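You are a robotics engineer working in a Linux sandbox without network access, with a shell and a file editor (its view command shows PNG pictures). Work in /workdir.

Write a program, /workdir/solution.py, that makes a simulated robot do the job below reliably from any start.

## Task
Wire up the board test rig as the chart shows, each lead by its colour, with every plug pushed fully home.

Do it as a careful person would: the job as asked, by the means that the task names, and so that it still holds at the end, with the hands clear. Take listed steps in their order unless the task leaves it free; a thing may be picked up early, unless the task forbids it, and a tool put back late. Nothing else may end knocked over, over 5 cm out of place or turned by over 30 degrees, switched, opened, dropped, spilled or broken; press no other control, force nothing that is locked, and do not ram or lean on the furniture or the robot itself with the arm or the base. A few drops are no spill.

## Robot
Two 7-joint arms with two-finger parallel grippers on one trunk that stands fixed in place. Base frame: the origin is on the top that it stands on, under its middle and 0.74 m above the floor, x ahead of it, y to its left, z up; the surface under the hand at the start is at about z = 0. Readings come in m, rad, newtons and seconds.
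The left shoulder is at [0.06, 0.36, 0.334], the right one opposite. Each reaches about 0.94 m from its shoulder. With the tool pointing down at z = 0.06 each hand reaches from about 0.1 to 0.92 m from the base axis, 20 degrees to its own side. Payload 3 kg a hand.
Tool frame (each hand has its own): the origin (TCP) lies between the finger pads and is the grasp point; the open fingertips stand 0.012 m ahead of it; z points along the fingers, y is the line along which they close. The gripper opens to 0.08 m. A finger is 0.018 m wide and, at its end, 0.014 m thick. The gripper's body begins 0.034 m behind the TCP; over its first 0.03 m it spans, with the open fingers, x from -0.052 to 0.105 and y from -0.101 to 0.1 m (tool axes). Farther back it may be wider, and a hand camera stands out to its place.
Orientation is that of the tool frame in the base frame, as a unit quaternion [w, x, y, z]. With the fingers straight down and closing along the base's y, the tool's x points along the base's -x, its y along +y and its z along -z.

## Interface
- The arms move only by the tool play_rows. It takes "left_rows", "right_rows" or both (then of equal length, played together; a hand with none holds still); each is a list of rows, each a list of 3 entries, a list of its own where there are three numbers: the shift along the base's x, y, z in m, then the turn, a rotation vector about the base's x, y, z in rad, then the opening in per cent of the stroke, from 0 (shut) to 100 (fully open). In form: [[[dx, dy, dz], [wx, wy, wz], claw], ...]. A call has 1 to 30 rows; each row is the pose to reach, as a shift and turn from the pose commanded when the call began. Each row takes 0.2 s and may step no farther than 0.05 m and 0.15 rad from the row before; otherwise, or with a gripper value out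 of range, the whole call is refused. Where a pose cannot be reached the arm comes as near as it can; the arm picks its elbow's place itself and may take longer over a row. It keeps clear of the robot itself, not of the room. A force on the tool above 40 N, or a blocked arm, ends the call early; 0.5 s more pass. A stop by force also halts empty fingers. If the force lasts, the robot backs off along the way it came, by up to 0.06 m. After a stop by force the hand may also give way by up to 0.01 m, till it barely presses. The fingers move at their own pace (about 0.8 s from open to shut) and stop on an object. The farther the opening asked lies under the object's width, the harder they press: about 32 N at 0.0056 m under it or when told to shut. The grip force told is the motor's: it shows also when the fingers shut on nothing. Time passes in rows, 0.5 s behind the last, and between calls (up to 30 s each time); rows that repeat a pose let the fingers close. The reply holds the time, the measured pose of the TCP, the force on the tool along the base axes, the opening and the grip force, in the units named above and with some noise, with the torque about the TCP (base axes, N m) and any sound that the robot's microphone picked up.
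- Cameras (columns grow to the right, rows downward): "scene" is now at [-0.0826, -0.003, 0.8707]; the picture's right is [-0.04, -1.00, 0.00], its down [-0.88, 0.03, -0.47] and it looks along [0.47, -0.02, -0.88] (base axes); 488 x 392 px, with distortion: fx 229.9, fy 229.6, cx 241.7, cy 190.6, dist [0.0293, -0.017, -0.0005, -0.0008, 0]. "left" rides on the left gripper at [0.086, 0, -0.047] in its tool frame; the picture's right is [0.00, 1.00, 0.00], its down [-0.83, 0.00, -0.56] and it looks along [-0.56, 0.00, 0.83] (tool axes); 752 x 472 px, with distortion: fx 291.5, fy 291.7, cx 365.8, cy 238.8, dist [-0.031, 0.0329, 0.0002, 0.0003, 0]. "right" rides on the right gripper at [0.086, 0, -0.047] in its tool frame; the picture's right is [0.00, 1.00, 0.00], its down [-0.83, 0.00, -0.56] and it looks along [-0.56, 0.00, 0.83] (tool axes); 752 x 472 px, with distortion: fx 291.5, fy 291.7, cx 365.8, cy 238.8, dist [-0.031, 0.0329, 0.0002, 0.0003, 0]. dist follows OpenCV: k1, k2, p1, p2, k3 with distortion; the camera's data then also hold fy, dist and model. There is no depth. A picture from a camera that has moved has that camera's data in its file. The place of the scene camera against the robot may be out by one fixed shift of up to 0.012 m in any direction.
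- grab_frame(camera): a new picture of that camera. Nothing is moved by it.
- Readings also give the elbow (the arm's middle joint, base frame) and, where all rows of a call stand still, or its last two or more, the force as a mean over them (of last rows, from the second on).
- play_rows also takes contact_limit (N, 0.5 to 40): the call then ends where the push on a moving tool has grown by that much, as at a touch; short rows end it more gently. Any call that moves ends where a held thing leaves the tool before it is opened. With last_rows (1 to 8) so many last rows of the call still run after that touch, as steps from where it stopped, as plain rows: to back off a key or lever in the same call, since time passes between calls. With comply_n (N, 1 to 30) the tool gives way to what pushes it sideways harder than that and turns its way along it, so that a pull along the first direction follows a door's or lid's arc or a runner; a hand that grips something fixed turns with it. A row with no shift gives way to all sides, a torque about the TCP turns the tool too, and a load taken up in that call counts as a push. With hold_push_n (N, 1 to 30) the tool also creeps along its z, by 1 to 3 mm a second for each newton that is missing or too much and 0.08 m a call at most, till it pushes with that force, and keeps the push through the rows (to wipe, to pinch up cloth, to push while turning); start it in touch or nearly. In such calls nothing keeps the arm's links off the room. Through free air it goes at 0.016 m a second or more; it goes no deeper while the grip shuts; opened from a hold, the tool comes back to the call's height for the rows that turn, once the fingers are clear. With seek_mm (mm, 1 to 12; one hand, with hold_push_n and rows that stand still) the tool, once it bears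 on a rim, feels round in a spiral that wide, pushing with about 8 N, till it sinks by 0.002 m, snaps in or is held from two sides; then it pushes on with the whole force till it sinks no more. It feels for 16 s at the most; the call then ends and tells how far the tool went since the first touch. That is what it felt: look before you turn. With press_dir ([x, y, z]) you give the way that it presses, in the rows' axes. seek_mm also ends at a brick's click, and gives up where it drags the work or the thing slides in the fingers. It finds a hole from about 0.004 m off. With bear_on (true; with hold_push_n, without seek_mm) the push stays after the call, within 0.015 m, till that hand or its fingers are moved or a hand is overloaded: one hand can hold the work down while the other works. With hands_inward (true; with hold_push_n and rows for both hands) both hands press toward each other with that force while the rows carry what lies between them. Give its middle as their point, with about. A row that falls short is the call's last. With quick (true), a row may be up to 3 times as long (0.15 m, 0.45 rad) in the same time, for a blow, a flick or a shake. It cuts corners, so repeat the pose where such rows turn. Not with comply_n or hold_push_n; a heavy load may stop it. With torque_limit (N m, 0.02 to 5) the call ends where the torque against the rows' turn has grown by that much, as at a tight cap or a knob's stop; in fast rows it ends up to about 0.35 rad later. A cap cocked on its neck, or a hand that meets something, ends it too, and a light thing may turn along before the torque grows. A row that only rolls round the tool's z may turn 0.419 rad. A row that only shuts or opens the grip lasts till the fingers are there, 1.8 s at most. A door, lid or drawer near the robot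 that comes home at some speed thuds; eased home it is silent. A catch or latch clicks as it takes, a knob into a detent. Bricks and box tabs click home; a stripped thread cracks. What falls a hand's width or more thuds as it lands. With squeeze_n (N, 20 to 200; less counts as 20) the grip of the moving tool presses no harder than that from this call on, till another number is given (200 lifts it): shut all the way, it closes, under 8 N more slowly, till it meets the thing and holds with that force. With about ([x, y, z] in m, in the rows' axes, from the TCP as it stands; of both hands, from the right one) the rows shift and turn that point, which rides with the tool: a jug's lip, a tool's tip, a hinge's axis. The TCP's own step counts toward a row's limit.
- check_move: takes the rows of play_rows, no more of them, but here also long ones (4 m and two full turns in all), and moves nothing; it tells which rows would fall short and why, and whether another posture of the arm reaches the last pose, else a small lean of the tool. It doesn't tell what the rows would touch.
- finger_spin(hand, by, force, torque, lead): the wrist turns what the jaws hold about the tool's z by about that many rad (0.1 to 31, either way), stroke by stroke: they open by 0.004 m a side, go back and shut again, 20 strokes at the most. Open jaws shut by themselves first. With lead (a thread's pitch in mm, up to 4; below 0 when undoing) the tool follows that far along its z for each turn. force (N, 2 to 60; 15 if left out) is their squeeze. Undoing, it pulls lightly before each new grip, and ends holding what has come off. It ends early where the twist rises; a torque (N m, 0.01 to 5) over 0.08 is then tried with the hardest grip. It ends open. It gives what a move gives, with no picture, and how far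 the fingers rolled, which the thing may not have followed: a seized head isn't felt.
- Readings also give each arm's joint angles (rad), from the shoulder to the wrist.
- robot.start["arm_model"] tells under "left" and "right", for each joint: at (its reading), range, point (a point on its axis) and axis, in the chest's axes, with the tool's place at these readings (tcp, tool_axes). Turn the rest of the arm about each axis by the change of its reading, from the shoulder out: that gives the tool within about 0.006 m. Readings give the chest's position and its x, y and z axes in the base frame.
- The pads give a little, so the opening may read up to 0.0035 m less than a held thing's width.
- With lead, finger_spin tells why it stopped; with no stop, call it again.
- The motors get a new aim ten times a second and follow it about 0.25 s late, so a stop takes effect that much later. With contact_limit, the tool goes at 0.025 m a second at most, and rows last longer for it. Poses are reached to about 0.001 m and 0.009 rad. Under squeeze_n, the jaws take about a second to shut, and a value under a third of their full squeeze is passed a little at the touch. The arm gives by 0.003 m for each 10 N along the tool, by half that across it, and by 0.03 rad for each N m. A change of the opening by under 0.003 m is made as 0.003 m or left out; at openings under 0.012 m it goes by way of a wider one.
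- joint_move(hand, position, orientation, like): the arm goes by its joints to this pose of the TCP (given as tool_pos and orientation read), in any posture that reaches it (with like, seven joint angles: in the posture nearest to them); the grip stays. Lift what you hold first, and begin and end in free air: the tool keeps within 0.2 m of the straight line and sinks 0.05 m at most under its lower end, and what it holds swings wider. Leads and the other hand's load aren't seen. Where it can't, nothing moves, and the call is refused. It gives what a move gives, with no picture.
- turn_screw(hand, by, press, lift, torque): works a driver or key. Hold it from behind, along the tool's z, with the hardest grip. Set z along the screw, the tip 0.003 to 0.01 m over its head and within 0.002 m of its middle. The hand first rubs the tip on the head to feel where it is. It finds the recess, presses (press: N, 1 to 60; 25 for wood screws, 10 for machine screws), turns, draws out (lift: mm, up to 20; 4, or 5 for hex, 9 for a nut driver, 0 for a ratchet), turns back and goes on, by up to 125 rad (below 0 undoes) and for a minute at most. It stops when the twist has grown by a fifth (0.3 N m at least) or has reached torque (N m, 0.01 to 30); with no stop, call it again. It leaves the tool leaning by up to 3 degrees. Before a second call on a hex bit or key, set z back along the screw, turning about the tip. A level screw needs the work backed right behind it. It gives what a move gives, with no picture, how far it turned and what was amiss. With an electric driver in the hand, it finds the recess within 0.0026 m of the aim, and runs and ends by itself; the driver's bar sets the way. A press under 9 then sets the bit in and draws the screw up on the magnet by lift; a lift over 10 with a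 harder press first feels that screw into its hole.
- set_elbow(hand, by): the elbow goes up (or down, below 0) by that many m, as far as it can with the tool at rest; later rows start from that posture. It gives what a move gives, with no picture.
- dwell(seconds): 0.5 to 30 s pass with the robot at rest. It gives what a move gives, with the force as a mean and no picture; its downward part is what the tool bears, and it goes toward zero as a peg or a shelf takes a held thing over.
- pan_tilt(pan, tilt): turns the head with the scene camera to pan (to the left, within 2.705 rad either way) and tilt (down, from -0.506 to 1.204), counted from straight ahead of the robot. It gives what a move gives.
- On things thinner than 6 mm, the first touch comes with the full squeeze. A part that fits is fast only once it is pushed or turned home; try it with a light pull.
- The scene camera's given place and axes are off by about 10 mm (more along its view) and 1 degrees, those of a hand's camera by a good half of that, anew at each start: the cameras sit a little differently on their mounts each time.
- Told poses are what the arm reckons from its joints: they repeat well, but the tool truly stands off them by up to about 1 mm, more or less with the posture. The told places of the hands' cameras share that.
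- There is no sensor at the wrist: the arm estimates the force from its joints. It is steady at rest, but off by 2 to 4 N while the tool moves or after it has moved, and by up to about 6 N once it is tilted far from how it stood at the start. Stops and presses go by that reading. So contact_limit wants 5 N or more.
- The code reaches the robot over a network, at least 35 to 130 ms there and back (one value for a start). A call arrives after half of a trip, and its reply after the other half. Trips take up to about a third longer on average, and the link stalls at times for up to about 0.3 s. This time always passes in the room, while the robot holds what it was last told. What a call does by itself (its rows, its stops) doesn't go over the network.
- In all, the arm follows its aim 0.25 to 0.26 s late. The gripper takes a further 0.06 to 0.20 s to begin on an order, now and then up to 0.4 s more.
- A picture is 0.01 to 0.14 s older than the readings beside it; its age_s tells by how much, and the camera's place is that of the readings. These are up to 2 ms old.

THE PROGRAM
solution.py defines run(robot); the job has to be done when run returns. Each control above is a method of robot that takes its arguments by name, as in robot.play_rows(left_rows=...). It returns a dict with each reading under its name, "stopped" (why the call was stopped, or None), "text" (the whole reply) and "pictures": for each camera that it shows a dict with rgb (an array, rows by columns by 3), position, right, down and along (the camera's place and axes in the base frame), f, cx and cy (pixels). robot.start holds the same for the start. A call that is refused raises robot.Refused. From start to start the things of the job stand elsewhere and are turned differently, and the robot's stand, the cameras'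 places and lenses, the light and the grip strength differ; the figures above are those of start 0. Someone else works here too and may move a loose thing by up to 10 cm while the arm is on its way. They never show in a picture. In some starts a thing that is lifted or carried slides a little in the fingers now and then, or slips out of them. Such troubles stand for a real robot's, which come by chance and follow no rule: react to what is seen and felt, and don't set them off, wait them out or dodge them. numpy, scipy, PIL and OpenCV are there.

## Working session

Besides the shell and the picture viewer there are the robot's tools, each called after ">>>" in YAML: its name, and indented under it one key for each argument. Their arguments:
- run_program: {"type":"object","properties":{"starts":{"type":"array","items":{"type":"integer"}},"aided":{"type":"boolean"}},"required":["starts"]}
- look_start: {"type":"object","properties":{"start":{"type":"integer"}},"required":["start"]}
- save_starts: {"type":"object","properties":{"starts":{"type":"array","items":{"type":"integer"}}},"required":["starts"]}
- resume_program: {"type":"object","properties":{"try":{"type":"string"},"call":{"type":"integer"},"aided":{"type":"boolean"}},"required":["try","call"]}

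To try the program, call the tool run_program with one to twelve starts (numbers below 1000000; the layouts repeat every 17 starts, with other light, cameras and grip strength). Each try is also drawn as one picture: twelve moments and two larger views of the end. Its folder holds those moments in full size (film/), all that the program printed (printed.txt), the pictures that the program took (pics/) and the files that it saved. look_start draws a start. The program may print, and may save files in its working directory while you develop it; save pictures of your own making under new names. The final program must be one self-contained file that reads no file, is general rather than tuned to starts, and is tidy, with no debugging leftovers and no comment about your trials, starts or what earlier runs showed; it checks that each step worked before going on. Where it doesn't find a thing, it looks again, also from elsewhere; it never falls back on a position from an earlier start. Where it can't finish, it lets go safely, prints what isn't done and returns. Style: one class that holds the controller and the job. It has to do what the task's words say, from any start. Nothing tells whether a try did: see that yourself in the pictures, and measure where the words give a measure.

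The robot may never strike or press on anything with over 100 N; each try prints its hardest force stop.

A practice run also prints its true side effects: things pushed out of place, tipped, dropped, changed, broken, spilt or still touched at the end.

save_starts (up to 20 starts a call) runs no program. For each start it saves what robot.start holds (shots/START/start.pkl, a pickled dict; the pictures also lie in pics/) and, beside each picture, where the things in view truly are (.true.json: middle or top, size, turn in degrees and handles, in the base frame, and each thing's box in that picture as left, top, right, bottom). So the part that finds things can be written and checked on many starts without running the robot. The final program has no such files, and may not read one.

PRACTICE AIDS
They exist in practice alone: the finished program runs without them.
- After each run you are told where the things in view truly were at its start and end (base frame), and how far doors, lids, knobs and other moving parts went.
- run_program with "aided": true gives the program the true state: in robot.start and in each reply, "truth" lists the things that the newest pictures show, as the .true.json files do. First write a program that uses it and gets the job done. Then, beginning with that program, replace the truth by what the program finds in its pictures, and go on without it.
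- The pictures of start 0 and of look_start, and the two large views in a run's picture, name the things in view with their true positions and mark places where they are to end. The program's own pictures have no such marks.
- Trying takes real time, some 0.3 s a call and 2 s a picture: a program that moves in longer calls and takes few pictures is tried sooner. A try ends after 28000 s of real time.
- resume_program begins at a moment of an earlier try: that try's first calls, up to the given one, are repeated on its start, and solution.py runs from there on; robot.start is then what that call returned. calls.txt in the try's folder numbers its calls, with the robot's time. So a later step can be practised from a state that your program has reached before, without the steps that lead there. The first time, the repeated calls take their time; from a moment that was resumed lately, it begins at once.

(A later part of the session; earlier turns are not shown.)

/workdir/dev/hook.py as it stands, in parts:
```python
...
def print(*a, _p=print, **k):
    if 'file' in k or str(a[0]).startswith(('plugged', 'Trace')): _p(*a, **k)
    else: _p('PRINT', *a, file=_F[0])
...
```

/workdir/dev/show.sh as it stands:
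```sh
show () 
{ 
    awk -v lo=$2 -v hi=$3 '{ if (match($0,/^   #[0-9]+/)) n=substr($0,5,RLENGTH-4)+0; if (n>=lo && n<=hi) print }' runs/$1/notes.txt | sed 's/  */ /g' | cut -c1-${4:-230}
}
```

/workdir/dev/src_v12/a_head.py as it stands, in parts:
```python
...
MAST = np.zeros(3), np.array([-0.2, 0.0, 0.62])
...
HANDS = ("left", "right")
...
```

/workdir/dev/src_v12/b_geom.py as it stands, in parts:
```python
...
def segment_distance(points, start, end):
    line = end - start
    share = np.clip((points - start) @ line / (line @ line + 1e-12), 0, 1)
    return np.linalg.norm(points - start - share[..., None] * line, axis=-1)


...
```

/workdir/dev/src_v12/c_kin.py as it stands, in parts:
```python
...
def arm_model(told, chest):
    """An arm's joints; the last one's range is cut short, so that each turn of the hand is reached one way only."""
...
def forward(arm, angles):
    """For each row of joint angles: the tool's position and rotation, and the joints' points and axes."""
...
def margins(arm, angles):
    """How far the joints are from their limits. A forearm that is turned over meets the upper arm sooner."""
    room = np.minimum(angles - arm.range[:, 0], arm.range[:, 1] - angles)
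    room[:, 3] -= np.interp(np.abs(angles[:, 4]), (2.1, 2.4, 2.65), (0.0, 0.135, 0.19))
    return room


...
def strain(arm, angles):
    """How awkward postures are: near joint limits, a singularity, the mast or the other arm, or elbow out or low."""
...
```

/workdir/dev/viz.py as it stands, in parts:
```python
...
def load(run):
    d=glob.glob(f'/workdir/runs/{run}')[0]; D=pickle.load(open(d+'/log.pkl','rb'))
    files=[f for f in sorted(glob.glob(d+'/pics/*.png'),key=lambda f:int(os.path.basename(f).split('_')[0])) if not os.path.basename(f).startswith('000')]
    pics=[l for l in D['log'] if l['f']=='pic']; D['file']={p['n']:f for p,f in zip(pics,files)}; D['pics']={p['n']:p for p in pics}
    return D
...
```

View /workdir/runs/044_start185/film.png

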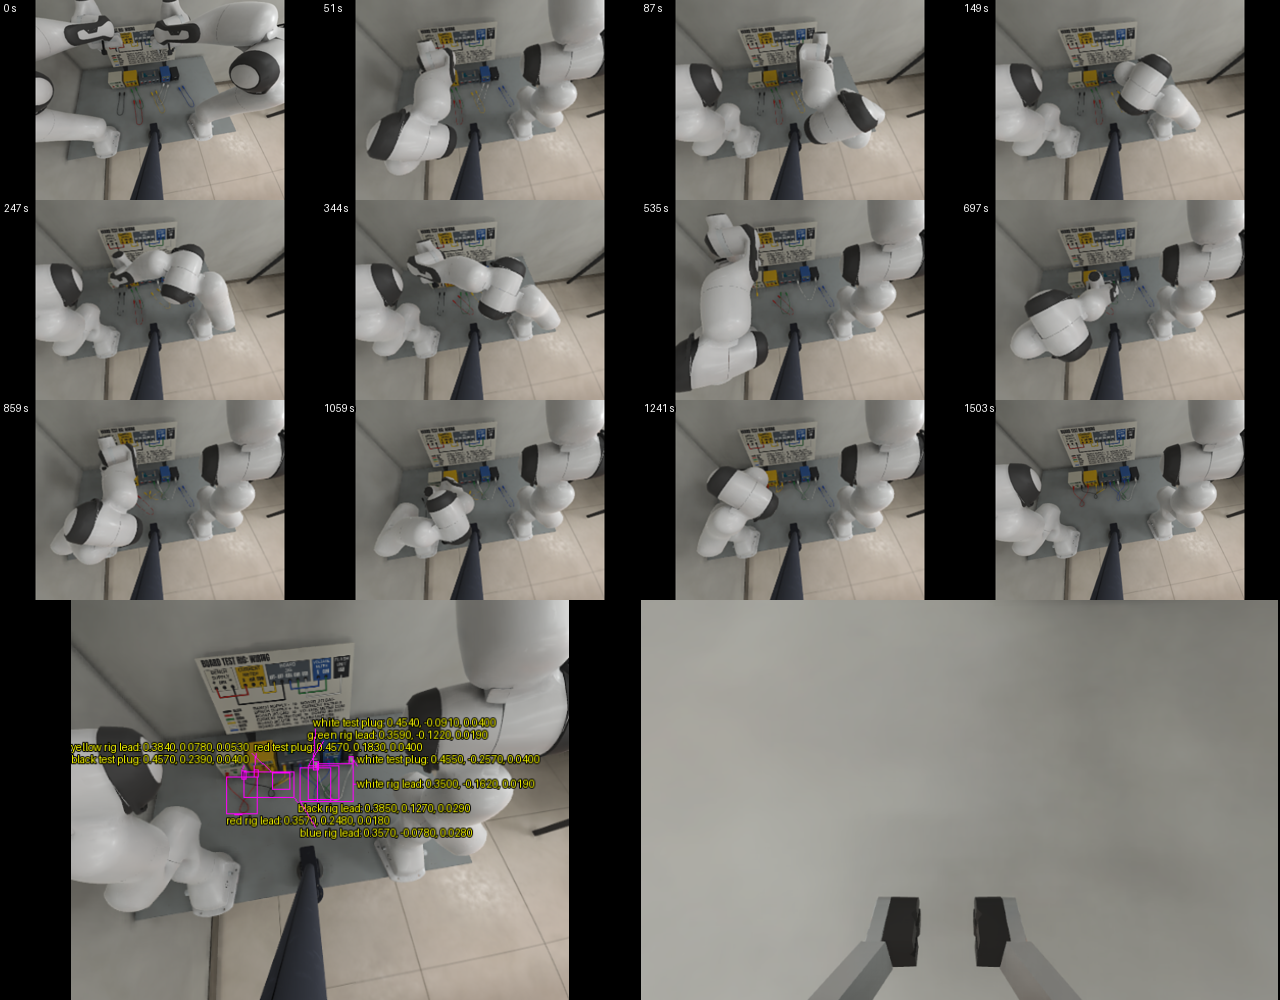

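```bash
cd /workdir; . dev/show.sh; show 044_start188 222 232 200; cat > dev/t132.py <<'E'
import sys; sys.path.insert(0,'/workdir/dev')
from viz import *
np.set_printoptions(precision=3)
st=pickle.load(open('shots/6/start.pkl','rb'))
arms={h:arm_model(st['arm_model'][h],np.array(st['chest position'])) for h in HANDS}
L=pickle.load(open('runs/044_start188/log.pkl','rb'))['log']
for e in L:
    if e['f']=='call' and e['n'] in (210,211,213,221,222,224,225,226):
        q=np.array(e['state']['left_joint angles']); t,R,P,A=forward(arms['left'],q[None])
        print(e['n'],q,'tool',t[0],'elbow',P[0,3],'wrist',P[0,5],'margin %.2f'%margins(arms['left'],q[None]).min(),'strain %.1f'%strain(arms['left'],q[None])[0])
print(arms['left'].range)
E
python3 dev/t132.py; grep -h -B1 "robot's body" runs/0[34]*/notes.txt | grep '^   #' | cut -c1-200 | head -30
```

```text
 #222 play_ l t440 [ -0.5 0.1 -69.9] -> [324.5 58.2 65.1] F [1. 0.6 1.5] g21.0 q 
 #223 PIC
= fit [345. 51. 7.6] e[ -0.1 -0. -18.7] -> [344.2 51.4 7. ] e[ 3.3 -0.2 -19.8] 50/62
 #224 play_ l t441 [ -0. 0.3 -29.8] -> [324.5 58.1 35.9] F [1. 0.2 2.8] g21.0 q 
= approach [324.5 58.5 19. ] e[-180. 28.6 160.2]
 #225 play_ l t444 [ -0. 0.4 -16.9] -> [324.8 58.6 19. ] F [0.9 0.2 1.7] g21.0 q 
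 #226 play_ l t446 [0. 0. 0.] -> [324.8 58.6 18.9] F [0.9 0.1 1.8] g11.0 q 
> flatten (0.006)
 #227 play_ l t447 [ 0. 0. -6.2] -> [324.8 58.5 17.9] F [ 1.3 -1. 18.8] g11.2 q 
 #228 play_ l t449 [0. 0. 0.] -> [324.8 58.6 17.8] F [ 1.5 -0.9 18.4] g10.7 q 
 #229 play_ l t450 [0. 0. 5.1] -> [324.6 58.5 17.9] F [0.9 0. 6.1] g10.7 q 
 #230 play_ l t451 [-9.9 3.3 3. ] -> [314.8 62. 20. ] F [ 2. -0.8 0.3] g10.7 q 
 #231 play_ l t454 [ 0. 0. 75.] -> [314.6 62.6 95.8] F [ 0.7 -0.3 -1.5] g10.7 q [ 2.2 0.5 -1. 2.6 2.4 0. -1.3] 
> aim (<red [331.7 55.5 7.6] yaw -19 c1.97>, supply +, [-12.7 0. 20.5] e[-179.9 -28.8 179.9])
 #232 play_ l t458 [25.8 65.8 0.3] -> [340.3 128.2 95.5] F [ 0.6 -1.5 0.5] g10.7 q [ 2.1 0.4 -1. 2.7 2.3 0. -1.3] 
210 [ 2.241  0.356 -1.005  2.576  2.159 -0.136 -1.204] tool [0.325 0.058 0.135] elbow [0.02  0.198 0.615] wrist [0.177 0.021 0.301] margin 0.43 strain 1.4
211 [ 2.222  0.695 -0.937  2.541  2.304  0.129 -1.152] tool [0.325 0.057 0.065] elbow [-0.033  0.129  0.546] wrist [0.176 0.024 0.23 ] margin 0.40 strain 0.4
213 [ 2.229  0.826 -0.908  2.52   2.398  0.216 -1.162] tool [0.324 0.059 0.036] elbow [-0.052  0.109  0.511] wrist [0.174 0.027 0.2  ] margin 0.38 strain 4.3
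221 [ 2.211  0.346 -0.976  2.574  2.136 -0.15  -1.178] tool [0.326 0.058 0.135] elbow [0.025 0.198 0.616] wrist [0.178 0.021 0.3  ] margin 0.43 strain 1.4
222 [ 2.208  0.682 -0.925  2.534  2.332  0.106 -1.182] tool [0.324 0.058 0.065] elbow [-0.029  0.13   0.548] wrist [0.176 0.021 0.231] margin 0.40 strain 0.4
224 [ 2.204  0.808 -0.895  2.513  2.402  0.202 -1.19 ] tool [0.324 0.059 0.036] elbow [-0.045  0.109  0.515] wrist [0.177 0.025 0.202] margin 0.39 strain 3.1
225 [ 2.155  0.841 -0.85   2.482  2.48   0.211 -1.26 ] tool [0.325 0.059 0.019] elbow [-0.038  0.099  0.504] wrist [0.181 0.021 0.188] margin 0.38 strain 4.0
226 [ 2.155  0.841 -0.85   2.482  2.48   0.211 -1.26 ] tool [0.325 0.059 0.019] elbow [-0.038  0.099  0.504] wrist [0.181 0.021 0.188] margin 0.38 strain 4.0
[[-2.862  2.862]
 [-1.728  1.728]
 [-2.862  2.862]
 [ 0.105  3.037]
 [-2.862  2.862]
 [-0.576  3.124]
 [-3.     2.077]]
   #213 play_ l t414 [ -1.7   0.5 -29.3] -> [323.8  58.4  35.7] F [0.8 0.8 0.3] g21.0 q   STOP stopped in row 2 (left hand): the arm was blocked (forearm on the robot's body); the commanded pose is no
```

```bash
cd /workdir; cat > dev/t133.py <<'E'
import sys; sys.path.insert(0,'/workdir/dev')
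from viz import *
np.set_printoptions(precision=2)
st=pickle.load(open('shots/6/start.pkl','rb'))
arms={h:arm_model(st['arm_model'][h],np.array(st['chest position'])) for h in HANDS}
rows=[]
for r in sorted(glob.glob('/workdir/runs/039_*/log.pkl')+glob.glob('/workdir/runs/04[014]_*/log.pkl')):
    name=r.split('/')[-2]
    L=pickle.load(open(r,'rb'))['log']
    for e in L:
        if e['f']=='call':
            h=e['hand']; el=np.array(e['state'][h+'_elbow']); q=np.array(e['state'][h+'_joint angles'])
            rows.append((float(segment_distance(el,*MAST)),name,e['n'],e['name'],h,el,q,np.array(e['state'][h+'_tool_pos']),e['state']['head pan, tilt']))
d=np.array([r[0] for r in rows]); print(len(d),[(t,int((d<t).sum())) for t in (0.14,0.15,0.155,0.16,0.17,0.18,0.19)])
seen=set()
for r in sorted(rows,key=lambda r:r[0]):
    k=(r[1],r[2]//25)
    if k in seen: continue
    seen.add(k); print('%.3f'%r[0],r[1][4:],r[2],r[3][:5],r[4][0],r[5],r[6],r[7])
    if len(seen)>22: break
E
python3 dev/t133.py | sed 's/  */ /g'
```

```text
29144 [(0.14, 68), (0.15, 218), (0.155, 351), (0.16, 508), (0.17, 916), (0.18, 1755), (0.19, 4632)]
0.108 start111 1396 play_ l [-0.11 0.1 0.45] [ 2.4 1.29 -1.87 3.03 1.57 1.63 -1.67] [0.3 0.22 0.16]
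0.109 start111 952 play_ l [-0.1 0.1 0.45] [ 2.4 1.28 -1.87 3.03 1.57 1.63 -1.67] [0.31 0.22 0.16]
0.114 start111 749 play_ l [-0.11 0.11 0.45] [ 2.43 1.26 -1.88 3.03 1.57 1.61 -1.65] [0.3 0.21 0.16]
0.122 start111 752 play_ l [-0.11 0.11 0.47] [ 2.44 1.21 -1.88 3.03 1.57 1.54 -1.64] [0.31 0.21 0.16]
0.128 start146 172 play_ r [-0.09 -0.11 0.48] [ 2.4 1.04 -1.44 2.75 1.59 0.9 -0.5 ] [ 0.37 -0.15 0.1 ]
0.130 start160 379 play_ l [-0.06 0.1 0.48] [ 2.27 0.98 -1.12 2.72 1.7 0.85 -0.35] [0.31 0.15 0.01]
0.132 start116 214 play_ l [-0.15 0.13 0.43] [ 2.57 1.37 -1.97 2.81 1.04 1.87 -2.24] [0.24 0.18 0.21]
0.132 start126 368 play_ l [-0.08 0.11 0.49] [ 2.36 1.06 -1.57 2.38 1.25 1.48 -0.99] [0.32 0. 0.16]
0.133 start157 218 play_ l [-0.11 0.12 0.49] [ 2.48 1.06 -1.52 2.79 1.44 1.12 -0.41] [0.32 0.15 0.1 ]
0.133 start111 1402 play_ l [-0.1 0.12 0.49] [ 2.44 1.14 -1.89 3.03 1.57 1.44 -1.6 ] [0.31 0.22 0.16]
0.133 start194 235 play_ l [-0.1 0.12 0.49] [ 2.44 1.15 -1.88 2.8 1.21 1.65 -1.77] [0.29 0.17 0.18]
0.133 start111 1101 play_ l [-0.14 0.13 0.46] [ 2.47 1.38 -2.44 2.69 0.85 1.35 -0.38] [0.38 0.25 0.42]
0.133 start191 260 play_ r [-0.13 -0.13 0.47] [ 2.44 1.35 -2.51 2.56 0.64 1.82 -0.36] [ 0.3 -0.24 0.42]
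0.133 start108 246 play_ l [-0.12 0.13 0.48] [ 2.51 1.12 -1.68 2.71 1.3 1.41 -0.89] [0.3 0.12 0.14]
0.134 start125 331 play_ l [-0.12 0.13 0.48] [ 2.52 1.12 -1.68 2.72 1.31 1.41 -0.9 ] [0.3 0.12 0.14]
0.134 start150 147 play_ l [-0.16 0.13 0.43] [ 2.57 1.38 -1.99 2.8 1.03 1.9 -2.22] [0.24 0.18 0.22]
0.134 start106 253 play_ r [-0.13 -0.13 0.47] [ 2.44 1.35 -2.51 2.57 0.64 1.82 -0.36] [ 0.3 -0.25 0.42]
0.135 start145 367 play_ l [-0.07 0.1 0.49] [ 2.32 1.04 -1.52 2.66 1.36 1.2 -0.7 ] [0.35 0.13 0.11]
0.135 start120 276 play_ l [-0.12 0.13 0.48] [ 2.52 1.17 -1.84 2.69 1.3 1.68 -1.57] [0.28 0.09 0.19]
0.135 start150 152 play_ l [-0.15 0.14 0.45] [ 2.58 1.25 -1.8 2.83 1.22 1.62 -1.25] [0.27 0.16 0.17]
0.135 start106 162 joint l [-0.11 0.13 0.49] [ 2.45 1.22 -2.16 3.02 1.18 1.05 -0.69] [0.37 0.33 0.25]
0.135 start133 214 play_ l [-0.16 0.13 0.43] [ 2.58 1.37 -1.97 2.81 1.04 1.87 -2.24] [0.24 0.18 0.21]
0.135 start150 489 play_ l [-0.13 0.13 0.48] [ 2.54 1.12 -1.63 2.85 1.4 1.28 -0.72] [0.3 0.17 0.12]
```

```bash
cd /workdir; cat > dev/t134.py <<'E'
import sys; sys.path.insert(0,'/workdir/dev')
from viz import *
np.set_printoptions(precision=2)
st=pickle.load(open('shots/6/start.pkl','rb'))
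arms={h:arm_model(st['arm_model'][h],np.array(st['chest position'])) for h in HANDS}
rows=[]
for r in sorted(glob.glob('/workdir/runs/039_*/log.pkl')+glob.glob('/workdir/runs/04[014]_*/log.pkl')):
    name=r.split('/')[-2]
    L=[e for e in pickle.load(open(r,'rb'))['log'] if e['f']=='call']
    for h in HANDS:
        E=[e for e in L if e['hand']==h]
        if not E: continue
        q=np.array([e['state'][h+'_joint angles'] for e in E]); t,R,P,A=forward(arms[h],q)
        out=[]
        for sgn in (0,1,-1):
            pts=np.stack([P[:,3]+s*(P[:,5]-P[:,3])+sgn*0.07*min(1,s*1.5)*A[:,5] for s in (0.3,0.5,0.7,0.85,1)],1)
            out.append(segment_distance(pts,*MAST).min(1))
        for k,e in enumerate(E): rows.append((out[0][k],out[1][k],out[2][k],name,e['n'],h,q[k],t[k]))
for c in range(3):
    rs=sorted(rows,key=lambda r:r[c]); i=[k for k,r in enumerate(rs) if r[3].endswith('188') and r[4]==213][0]
    print('variant',c,'rank',i,'d %.3f'%rs[i][c]); seen=set()
    for r in rs[:i+30]:
        k=(r[3],r[4]//25)
        if k in seen or len(seen)>5: continue
        seen.add(k); print('  %.3f'%r[c],r[3][4:],r[4],r[5][0],r[6],r[7])
E
python3 dev/t134.py | sed 's/  */ /g'
```

```text
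variant 0 rank 57 d 0.166
 0.149 start125 327 l [ 2.64 1.46 -1.9 2.73 1.19 1.96 -1.81] [0.22 0.12 0.21]
 0.150 start108 242 l [ 2.64 1.45 -1.9 2.73 1.19 1.95 -1.81] [0.22 0.12 0.21]
 0.150 start159 242 l [ 2.64 1.44 -1.9 2.73 1.19 1.94 -1.82] [0.22 0.12 0.21]
 0.151 start118 200 l [ 2.69 1.22 -1.73 2.62 1.47 1.62 -1.21] [0.23 0. 0.17]
 0.152 start118 199 l [ 2.68 1.23 -1.76 2.62 1.46 1.68 -1.34] [0.23 0.01 0.18]
 0.154 start152 210 l [ 2.69 1.19 -1.73 2.62 1.47 1.6 -1.21] [0.23 0. 0.17]
variant 1 rank 121 d 0.159
 0.122 start184 523 r [ 2.09 0.77 -0.71 2.36 0.51 0.16 1.04] [0.27 0.1 0.02]
 0.130 start119 276 r [ 2.74 1.22 -2.01 2.42 1.01 1.58 -1.14] [ 0.27 -0. 0.31]
 0.130 start184 530 r [ 2.85 0.77 -1.65 2.38 0.58 0.77 0.82] [0.27 0.1 0.26]
 0.133 start106 195 r [ 2.77 1.11 -1.83 2.49 1.09 1.35 -0.82] [0.27 0.01 0.24]
 0.134 start106 34 r [ 2.77 1.29 -1.72 2.79 1.35 0.99 -0.02] [ 0.35 -0.11 0.21]
 0.135 start191 35 r [ 2.76 1.28 -1.72 2.79 1.34 0.98 -0.03] [ 0.35 -0.11 0.21]
variant 2 rank 380 d 0.178
 0.124 start125 327 l [ 2.64 1.46 -1.9 2.73 1.19 1.96 -1.81] [0.22 0.12 0.21]
 0.125 start108 242 l [ 2.64 1.45 -1.9 2.73 1.19 1.95 -1.81] [0.22 0.12 0.21]
 0.125 start159 242 l [ 2.64 1.44 -1.9 2.73 1.19 1.94 -1.82] [0.22 0.12 0.21]
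 0.126 start134 472 l [ 2.77 1.24 -1.88 2.56 1.13 1.46 -0.91] [0.27 0.02 0.24]
 0.126 start118 200 l [ 2.69 1.22 -1.73 2.62 1.47 1.62 -1.21] [0.23 0. 0.17]
 0.127 start185 418 l [ 2.77 1.21 -1.87 2.54 1.12 1.44 -0.89] [0.27 0.01 0.24]
```

```bash
cd /workdir; . dev/show.sh; for r in 196 213; do grep -n -B26 -A1 'does not snap home$' runs/044_start$r/notes.txt | grep -v '^--' | sed 's/  */ /g' | cut -c1-190 | head -34; echo; done
```

```text
811- #534 play_ l t1066 [ -1.4 -74.9 0.7] -> [405.8 397.7 96.3] F [ 1. 2.4 -3.3] g10.7 q [ 1.8 1. -1.4 2.9 1.9 0.7 -1. ] 
812- #535 play_ l t1070 [ -1.7 -74.2 -0.2] -> [404.3 324.2 96.1] F [ 0.5 2.1 -1.3] g10.7 q [ 2. 0.9 -1.4 2.9 1.8 0.7 -0.8] 
813- #536 play_ l t1073 [ -1.6 -75.6 0.7] -> [402.6 248.4 96.3] F [ 1.2 2.3 -2. ] g10.7 q [ 2.2 0.9 -1.4 2.8 1.7 0.7 -0.6] 
814- #537 play_ l t1077 [ -1.3 -74.7 1.2] -> [401.2 173.8 97.4] F [ 0.3 1.9 -2.2] g10.7 q [ 2.3 0.9 -1.3 2.7 1.6 0.7 -0.4] 
815- #538 joint l t1078 -> [402. 173.9 97.7] F [-0.2 1.5 -0.6] g10.7 q [ 2.1 0.5 -1.2 2.7 1.4 0.3 -0.4] 
816- #539 play_ l t1080 [ -1.3 -37.6 0.1] -> [400.5 136.4 97.8] F [-0.1 1.2 -1.7] g10.7 q [ 2.1 0.6 -1.2 2.7 1.3 0.3 -0.3] 
817- #540 play_ l t1081 [ 18.2 -0.2 -17. ] -> [418.5 136.2 80.6] F [ 0.8 1.4 -2.6] g10.7 q 
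818- #541 PIC
819-= socket_offset [-0. -0. 0.4]
820-= aim [468.6 118.1 40.4] e[ 0. 0. -0.1]
821-> enter (_, [468.6 118.1 40.4] e[ 0. 0. -0.1], [-18.1 -0. 20.3] e[ 179.9 -20.2 -180. ])
822- #542 play_ l t1082 [ 3.1 -18. -3.4] -> [421.6 118.3 77.3] F [ 0. 0.7 -2.5] g10.7 q 
823- #543 play_ l t1084 [ 2. -0.1 -24.1] -> [423.6 118. 53.4] F [ 0.3 1. -1.9] g10.7 q 
824- #544 play_ l t1085 [ 2. 0.2 -0.2] -> [425.7 118.4 53.2] F [ 0.6 1.9 -1.8] g10.7 q 
825- #545 play_ l t1088 [13. -0. 0.] -> [435.8 118.4 52.8] F [-1.3 1.7 -0.4] g10.7 q STOP stopped in row 12 (left hand): the force on the tool changed by as much as was asked; the commanded 
826-= enter [ 560. 1880. -1830.]
827-> level (_, [468.6 118.1 40.4] e[ 0. 0. -0.1], [-18.1 -0. 20.3] e[ 179.9 -20.2 -180. ], [ 560. 1880. -1830.])
828-> push_home (_, [468.6 118.1 40.4] e[ 0. 0. -0.1], [-18.1 -0. 20.3] e[ 179.9 -20.2 -180. ], [ 560. 1880. -1830.])
829- #546 play_ l t1091 [ 9.9 -0.1 0.4] -> [443.2 118.5 51.5] F [-7.2 1.9 -4.3] g10.7 q 
830- #547 play_ l t1092 [ 2.6 -0. -0.7] -> [443.7 118.6 51.6] F [-14.6 0.9 -0.8] g10.7 q 
831- #548 play_ l t1094 [ 2.2 -0.3 0.3] -> [445.5 118.2 52. ] F [-16.4 2.9 -0.2] g10.7 q 
832- #549 play_ l t1095 [1.5 0.3 0.5] -> [446.5 118.4 52.2] F [-18.2 2.6 -0.3] g10.7 q 
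833- #550 play_ l t1096 [1.5 0.2 0.5] -> [449. 118.4 52.6] F [-14.4 1.9 -1.3] g10.7 q 
834- #551 play_ l t1098 [-4.5 0. 0.2] -> [448.9 118.3 52.9] F [-0. 1.2 -6.2] g10.7 q 
835-!! push_home RuntimeError('the plug does not snap home')
836-!! carry_out RuntimeError('the plug does not snap home')
837:PRINT Trouble: the plug does not snap home
838-> let_go ()

704- #463 play_ r t934 [ 0. 0. -5.6] -> [397.9 127.1 18.6] F [-3.2 -2.1 11.9] g10.9 q 
705- #464 play_ r t935 [0. 0. 0.] -> [398. 127.3 18.6] F [-3.6 -2.8 14.1] g10.6 q 
706- #465 play_ r t936 [0. 0. 5.6] -> [397.1 127.2 18.6] F [-0.8 2.6 -1.3] g10.6 q 
707- #466 play_ r t940 [ 0. 0. 76.4] -> [397.5 126.9 94.9] F [-0.6 1.6 -1.5] g10.6 q [ 1.8 0.7 -0.8 2.1 0.1 0.6 1.6] 
708-> aim (<yellow [396.1 122.8 6.4] yaw -72 c1.95>, jig BAT+, [-17.1 -0. 22.1] e[ 179.9 -25.5 -180. ])
709- #467 play_ r t941 [1.5 4.4 1.4] -> [399.6 131.8 96.5] F [-0.5 1.3 -0.8] g10.6 q [ 1.7 0.6 -0.7 2.1 0.1 0.5 1.3] 
710- #468 play_ r t942 [0.8 4. 1.1] -> [399.7 135.9 98.3] F [-1.6 2. -0.3] g10.6 q [ 1.5 0.5 -0.5 2.1 0.1 0.4 1. ] 
711- #469 play_ r t944 [ 18.7 -0.1 -17.7] -> [418.4 135.8 79.6] F [-1.3 1.1 -0.2] g10.6 q 
712- #470 PIC
713-= socket_offset [0. 0. 0.]
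714-= aim [469.4 153.8 40. ] e[ 0. 0. -0.]
715-> enter (_, [469.4 153.8 40. ] e[ 0. 0. -0.], [-17.1 -0. 22.1] e[ 179.9 -25.5 -180. ])
716- #471 play_ r t945 [ 3. 18. -3.] -> [422.2 153.4 76.8] F [-0.8 0.3 -1.4] g10.6 q 
717- #472 play_ r t946 [ 1.2 0.4 -24.2] -> [423.1 153.9 52.4] F [-1.7 2.5 -0.5] g10.6 q 
718- #473 play_ r t948 [ 2.3 -0.1 0.2] -> [425.3 153.7 52.3] F [-1.1 3. -1. ] g10.6 q 
719- #474 play_ r t951 [13. -0. 0.] -> [437.4 154. 52.9] F [-2.5 2.1 -0.7] g10.6 q 
720-= enter [-1100. 2960. -990.]
721-> level (_, [469.4 153.8 40. ] e[ 0. 0. -0.], [-17.1 -0. 22.1] e[ 179.9 -25.5 -180. ], [-1100. 2960. -990.])
722-> push_home (_, [469.4 153.8 40. ] e[ 0. 0. -0.], [-17.1 -0. 22.1] e[ 179.9 -25.5 -180. ], [-1100. 2960. -990.])
723- #475 play_ r t953 [ 8.1 -0.3 0.1] -> [446.4 153.3 52.8] F [-0.5 1.9 0. ] g10.6 q 
724- #476 play_ r t954 [ 1.5 -0.3 0.3] -> [447.1 153.5 52.9] F [-1.6 1.4 -0.2] g10.6 q 
725- #477 play_ r t956 [ 1.5 -0.5 0.2] -> [447.9 153.2 53.1] F [-4.2 3.7 -1.8] g10.6 q 
726- #478 play_ r t957 [ 1.5 0.2 -0.2] -> [449.3 153.7 52.9] F [-3.2 3. -3.2] g10.6 q 
727- #479 play_ r t958 [-0.6 0. -0.7] -> [449.3 153.7 52.9] F [-3.1 3.1 -3.1] g10.6 q 
728-!! push_home RuntimeError('the plug does not snap home')
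729-!! carry_out RuntimeError('the plug does not snap home')
730:PRINT Trouble: the plug does not snap home
731-> let_go ()
962-> aim (<black [336.7 493.8 5. ] yaw 135 c1.81>, jig BAT-, [-21.1 0. 18.5] e[-179.9 -14.4 180. ])
963- #625 play_ l t1265 [ 11.1 -65. 0.6] -> [352.4 428.5 94.9] F [ 0.5 -0.4 -3. ] g10.6 q [ 1.9 1.1 -1.4 2.9 1.6 0.9 0.3] 
964- #626 play_ l t1268 [ 10.6 -64.9 0.8] -> [362.8 363.2 95.8] F [-0.2 0.5 -2.6] g10.6 q [ 2.1 1. -1.4 2.9 1.5 0.7 0.3] 
965- #627 play_ l t1272 [ 11.4 -64.6 0.5] -> [374. 299.1 96.2] F [ 1.2 -1.6 -1.3] g10.6 q [ 2.2 0.9 -1.4 2.9 1.5 0.7 0.1] 
966- #628 play_ l t1275 [ 11.3 -65.5 0.7] -> [385.6 233.6 96.8] F [ 0.6 -0.1 -2.7] g10.6 q [ 2.3 0.9 -1.4 2.8 1.5 0.6 -0. ] 
967- #629 play_ l t1278 [ 10.8 -65. 0.6] -> [396. 168.5 97.6] F [ 1.1 0. -1.8] g10.6 q [ 2.3 0.9 -1.3 2.7 1.5 0.6 -0.2] 
```

```bash
cd /workdir; . dev/show.sh; grep -n -B24 -A26 'PRINT Trouble: the lead is caught' runs/044_start184/notes.txt | sed 's/  */ /g' | cut -c1-210
```

```text
885- #605 PIC
886-= look_down <red [385.3 53.4 5.8] yaw 41 c1.97>
887-= locate <red [385.3 53.4 5.8] yaw 41 c1.97>
888-= laying_pose (5.097, [108.2 101.9 14. ] e[180. 0. 180.])
889-= laying_pose (4.596, [118.1 115.9 14. ] e[180. 0. 180.])
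890-> carry_out (FETCH r <red [385.3 53.4 5.8] yaw 41 c1.97> >32 <at [-161.1 72.4] yaw -1.3 tilt 0.00 b0 l1 h8> land None cost 5.3)
891-> approach (<red [385.3 53.4 5.8] yaw 41 c1.97>, <at [-161.1 72.4] yaw -1.3 tilt 0.00 b0 l1 h8>)
892- #606 joint r t1204 -> [226.8 10.9 135.4] F [ 0.6 0.5 -0.7] g20.8 q [ 1.5 -0. -0.4 2.7 -0. 0.4 1.7] 
893- #607 play_ r t1205 [ -0.1 0.7 -77.1] -> [226.2 11.8 57.8] F [0.7 0. 0.1] g0.0 q 
894-= sweep_start [0. 0. 0.]
895- #608 play_ r t1206 [ 0.5 -0.2 0.7] -> [226.8 11.7 58.6] F [0.8 0.2 0. ] g0.0 q 
896- #609 play_ r t1208 [ -0.1 -0.1 -32.1] -> [226.8 12.2 26.5] F [0.6 0.2 0.6] g0.0 q 
897- #610 play_ r t1209 [-0.1 -0.6 0. ] -> [226.6 11.2 26.5] F [1.1 0.6 0.6] g0.0 q 
898- #611 play_ r t1211 [0. 0. 0.] -> [226.6 11.3 26.5] F [1.2 0.6 0.5] g15.9 q 
899-= approach [226.7 11.6 12.3] e[-180. 0. 146.9]
900- #612 play_ r t1213 [ 0.1 0.3 -14.2] -> [226.6 11.5 12.4] F [0.7 0.4 0.1] g15.9 q 
901- #613 play_ r t1216 [0. 0. 0.] -> [226.6 11.6 12.3] F [ 0.7 0.4 -0.1] g2.2 q 
902- #614 play_ r t1218 [-37.7 24.6 3. ] -> [189.5 35.7 15. ] F [ 1.5 -0.4 -1.1] g2.4 q 
903- #615 play_ r t1222 [ 0. 0. 80.] -> [189.5 35.9 95.7] F [0.8 0. 0.2] g2.2 q [ 1.6 0.1 -0.4 2.7 0.1 0.4 1.7] 
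904-> lay_down (FETCH r <red [385.3 53.4 5.8] yaw 41 c1.97> >32 <at [-161.1 72.4] yaw -1.3 tilt 0.00 b0 l1 h8> land None cost 5.3)
905-= laying_pose (4.596, [118.1 115.9 14. ] e[180. 0. 180.])
906- #616 play_ r t1225 [-15.7 40. -0.4] -> [179.7 72.8 94.2] F [ 5.2 0.6 -1.5] g2.4 q [ 1.6 0.2 -0.3 2.6 0.1 0.4 1.5] STOP stopped in row 5 (right hand): the force on the tool changed by as much as was asked; 
907-!! lay_down RuntimeError('the lead is caught or has left the fingers')
908-!! carry_out RuntimeError('the lead is caught or has left the fingers')
909:PRINT Trouble: the lead is caught or has left the fingers
910-> let_go ()
911-> lay_down (FETCH r <red [385.3 53.4 5.8] yaw 41 c1.97> >32 <at [-161.1 72.4] yaw -1.3 tilt 0.00 b0 l1 h8> land None cost 5.3)
912-= laying_pose (4.596, [118.1 115.9 14. ] e[180. 0. 180.])
913- #617 play_ r t1226 [-14.4 28.8 0.5] -> [178.8 83.8 93.5] F [ 7.7 0.7 -2. ] g2.4 q [ 1.6 0.2 -0.3 2.5 0.1 0.4 1.5] STOP stopped in row 3 (right hand): the force on the tool changed by as much as was asked; 
914-!! lay_down RuntimeError('the lead is caught or has left the fingers')
915-PRINT The plug is put down on the spot: the lead is caught or has left the fingers
916- #618 play_ r t1230 [ 0. 0. -75.5] -> [178.8 84.6 19.8] F [6.5 0.2 1.1] g2.4 q 
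917- #619 play_ r t1232 [0. 0. 0.] -> [180.3 85.6 20.3] F [ 1.5 0.4 -0. ] g15.4 q 
918- #620 play_ r t1236 [ 0. 0. 74.7] -> [177.6 83.4 93. ] F [ 4.9 -0.2 -3.1] g15.4 q [ 1.6 0.2 -0.2 2.5 0.1 0.4 1.5] 
919- #621 play_ r t1238 [0. 0. 0.] -> [177.7 83.1 93.2] F [ 4.2 -0.6 -1.5] g2.7 q 
920- #622 play_ r t1240 [0. 0. 0.] -> [176.9 83.4 93. ] F [ 2.3 -0.8 -1.3] g14.6 q 
921- #623 play_ r t1242 [ 0. 0. 157.] -> [182. 83.1 126.7] F [ 6.2 -0.1 -2.4] g14.9 q [ 1.6 0.1 -0.3 2.5 0. 0.5 1.5] STOP stopped in row 8 (right hand): the force on the tool changed by as much as was asked; th
922-> shed_cable (0.070, 1)
923- #624 play_ r t1243 [ 0. 0. -20.] -> [179.9 82.8 107. ] F [ 1.5 0.5 -0.1] g14.6 q 
924- #625 play_ r t1246 [ 9.8 38.8 0. ] -> [189.8 121.8 107.2] F [-0.4 -0.2 0. ] g70.5 q [ 1.6 0.3 -0.2 2.4 0.1 0.5 1.5] 
925- #626 play_ r t1252 [ 0. 0. 142.8] -> [190. 122.2 250.6] F [ 0.1 0.1 -0.8] g70.5 q [ 1.5 -0. -0.2 2.3 -0. 0.8 1.6] 
926- #627 play_ r t1260 [ 0. 0. 169.4] -> [190.1 121.9 419.2] F [ 0.4 0.4 -0.5] g70.5 q [ 1.6 -0.2 -0.2 2.1 -0.1 1.3 1.6] 
927-> locate (red)
928- #628 joint r t1262 -> [326.1 75.8 239.6] F [-0.6 0.6 -0.3] g70.5 q [ 1.4 0.1 -0.4 2.2 0.3 1. 0.9] 
929- #629 joint r t1263 -> [393.6 53.2 149.9] F [-0.6 1.1 -0.7] g70.5 q [ 1.2 0.4 -0.4 2.1 0.5 1. 0.5] 
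930- #630 PIC
931-= look_down <red [310. 25.4 5.7] yaw -34 c1.75>
932- #631 joint r t1265 -> [374.5 25.1 150.2] F [ 0.9 1.2 -0.4] g70.5 q [ 1.2 0.3 -0.4 2.2 0.4 1. 0.5] 
933- #632 PIC
934-= look_down <red [310.1 25.2 6.7] yaw -31 c1.87>
935-= locate <red [310.1 25.2 6.7] yaw -31 c1.87>
```

```bash
cd /workdir; . dev/show.sh; show 044_start213 631 648 170; grep -h -B9 "^!! push_home" runs/039*/notes.txt runs/04[01]*/notes.txt | grep -E '^(   #|!! push)' | sed 's/  */ /g' | cut -c1-110 | awk '/^!!/{print a; print b; print c; print "--"; next}{a=b;b=c;c=$0}'
```

```text
 #631 play_ l t1281 [ 17.4 0. -17. ] -> [419.6 136.2 80.8] F [ 0.8 0.2 -3. ] g10.6 q 
 #632 PIC
= socket_offset [0. 0.1 0. ]
= aim [470.9 118.1 40. ] e[ 0. 0. -0.1]
> enter (_, [470.9 118.1 40. ] e[ 0. 0. -0.1], [-21.1 0. 18.5] e[-179.9 -14.4 180. ])
 #633 play_ l t1282 [ 3.3 -18. -4.1] -> [422.2 118.6 76.7] F [ 0.1 -0.2 -1.3] g10.6 q 
 #634 play_ l t1284 [ 2.7 -0.4 -24. ] -> [425.8 118.1 52.1] F [ 2. -1.5 -0.2] g10.6 q 
 #635 play_ l t1285 [1.1 0.1 0.6] -> [426.7 118.5 53.7] F [ 1.1 -1.7 -2. ] g10.6 q 
 #636 play_ l t1288 [13. -0. 0.] -> [439.5 118.5 53.2] F [-0.7 0.6 -2.3] g10.6 q 
= enter [ 1150. -1720. -2030.]
> level (_, [470.9 118.1 40. ] e[ 0. 0. -0.1], [-21.1 0. 18.5] e[-179.9 -14.4 180. ], [ 1150. -1720. -2030.])
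> push_home (_, [470.9 118.1 40. ] e[ 0. 0. -0.1], [-21.1 0. 18.5] e[-179.9 -14.4 180. ], [ 1150. -1720. -2030.])
 #637 play_ l t1290 [ 7.4 0.7 -0.1] -> [446.6 118.9 52.8] F [-1. 0.1 -2.3] g10.6 q 
 #638 play_ l t1292 [ 1.5 0.5 -0.1] -> [448.1 119.5 52.8] F [-1. -0.9 -2.8] g10.6 q 
 #639 play_ l t1293 [ 1.5 0.2 -0.2] -> [449.5 119.8 52.7] F [-0.5 -1.4 -2.5] g10.6 q 
 #640 play_ l t1294 [ 1.5 0.1 -0.1] -> [450.9 119.3 52.7] F [-0.8 -0. -2.2] g10.6 q 
 #641 play_ l t1296 [-0.6 0.5 -0.1] -> [450.6 120.3 52.6] F [-0.2 -0.2 -2.2] g10.6 q 
!! push_home RuntimeError('the plug does not snap home')
!! carry_out RuntimeError('the plug does not snap home')
PRINT Trouble: the plug does not snap home
> let_go ()
 #642 play_ l t1299 [-66.7 0.1 2. ] -> [384.4 120.2 54.5] F [ 1.2 -0.8 -1.8] g10.6 q 
 #643 play_ l t1301 [ 0. 0. 40.5] -> [383.8 120.5 94.9] F [ 0.4 0.9 -2.6] g10.6 q [ 2.3 0.8 -1.3 2.7 1.5 0.5 -0.3] 
> lay_down (PLUG l <black [336.7 493.8 5. ] yaw 135 c1.81> >jig BAT- <at [-21. 0.] yaw -0.8 tilt 0.25 b0 l0 h0> land None cost 2.4)
= laying_pose (0.090, [374.6 493.7 15.1] e[180. 14.3 180. ])
 #644 play_ l t1305 [-1.8 74.6 0. ] -> [382.3 194.5 94.7] F [ 0.9 0.3 -1.9] g10.6 q [ 2.2 0.7 -1.3 2.8 1.6 0.5 -0.5] 
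 #645 play_ l t1309 [-2.2 75.3 0.2] -> [380.4 270. 95.1] F [ 0.5 -1.3 -1.8] g10.6 q [ 2.2 0.7 -1.4 2.9 1.7 0.5 -0.8] 
 #646 play_ l t1312 [-2.1 74.4 -0.1] -> [378.2 344.5 95.5] F [-0.1 -0.3 -1.2] g10.6 q [ 2. 0.7 -1.5 2.9 1.8 0.6 -1.1] 
 #647 play_ l t1316 [-1.8 74.6 -0.5] -> [376.3 418.9 94.8] F [ 1.3 -0.7 -2.4] g10.6 q [ 1.7 0.8 -1.5 2.9 1.8 0.7 -1.4] 
 #648 play_ l t1319 [-1.7 74.8 0.2] -> [374.4 493.5 94.6] F [ 1.4 -0.2 -2.6] g10.6 q [ 1.4 0.8 -1.5 2.9 1.7 0.8 -1.6] 
 #530 play_ r t1030 [ 1.5 -0.3 -0.6] -> [402.2 83.3 48.8] F [-18.9 0. 8.5] g11.1 q 
 #531 play_ r t1031 [ 1.5 0. -0.9] -> [402.5 83.3 48.7] F [-22.1 -1.7 12.2] g11.1 q 
 #532 play_ r t1032 [-6. -0.5 3.8] -> [402.6 83.2 48.7] F [-4.8 7.8 -0.7] g11.1 q 
--
 #467 play_ r t938 [ 1.4 -0.3 0.6] -> [450.4 11.6 50.4] F [-31.4 0.7 -10.4] g11.0 q 
 #468 play_ r t940 [-8.9 0.2 -2.8] -> [450.3 11.4 52.2] F [-8.3 0.5 -2.8] g11.0 q 
 #469 play_ r t941 [-1.9 0.2 -0.6] -> [450.3 11.4 52.2] F [-4.5 0.1 -1.3] g11.0 q 
--
 #111 play_ r t218 [1.5 0.2 0.4] -> [450.9 -91.3 50.4] F [-27.4 0.1 1.8] g14.6 q 
 #112 play_ r t220 [-8.3 0. 0.4] -> [450.8 -91.4 50.5] F [-3.5 2.4 -2.9] g14.6 q 
 #113 play_ r t221 [-1.2 0.7 -1.1] -> [450.7 -91.4 50.5] F [-1.1 2.5 -0.5] g14.6 q 
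--
 #492 play_ r t998 [ 1.5 0.4 -0. ] -> [448.8 112.2 50.7] F [-2.6 -2.1 -1.1] g11.0 q 
 #493 play_ r t999 [ 1.5 0.1 -0.3] -> [450. 112.2 50.4] F [-2.5 -0.6 -1. ] g11.0 q 
 #494 play_ r t1000 [-0.8 0.6 -0.3] -> [449.2 113.2 50.7] F [-0.7 -0.4 -0.6] g11.0 q 
--
 #646 play_ r t1318 [ 1.5 -0.1 -0.1] -> [452.6 13.9 44.3] F [-26.8 0.5 10. ] g11.0 q 
 #647 play_ r t1319 [-8.3 0.1 2.8] -> [452.6 11.7 45.6] F [-1.2 2.2 2.5] g11.0 q 
 #648 play_ r t1320 [-0.7 0.6 0.5] -> [452.6 11.7 46. ] F [0.8 1.1 1.3] g11.0 q 
--
 #748 play_ l t1498 [ 1.5 0.3 -5.1] -> [403.8 32. 43.2] F [-16. -1. 5.2] g11.3 q 
 #749 play_ l t1500 [ 1.5 -0.1 -4.7] -> [404.1 32. 39.2] F [-20.2 0.5 8.7] g11.3 q 
 #750 play_ l t1501 [-6. 0.3 2.4] -> [403.9 32.9 40.5] F [-1.6 0.9 1.5] g11.3 q 
--
```

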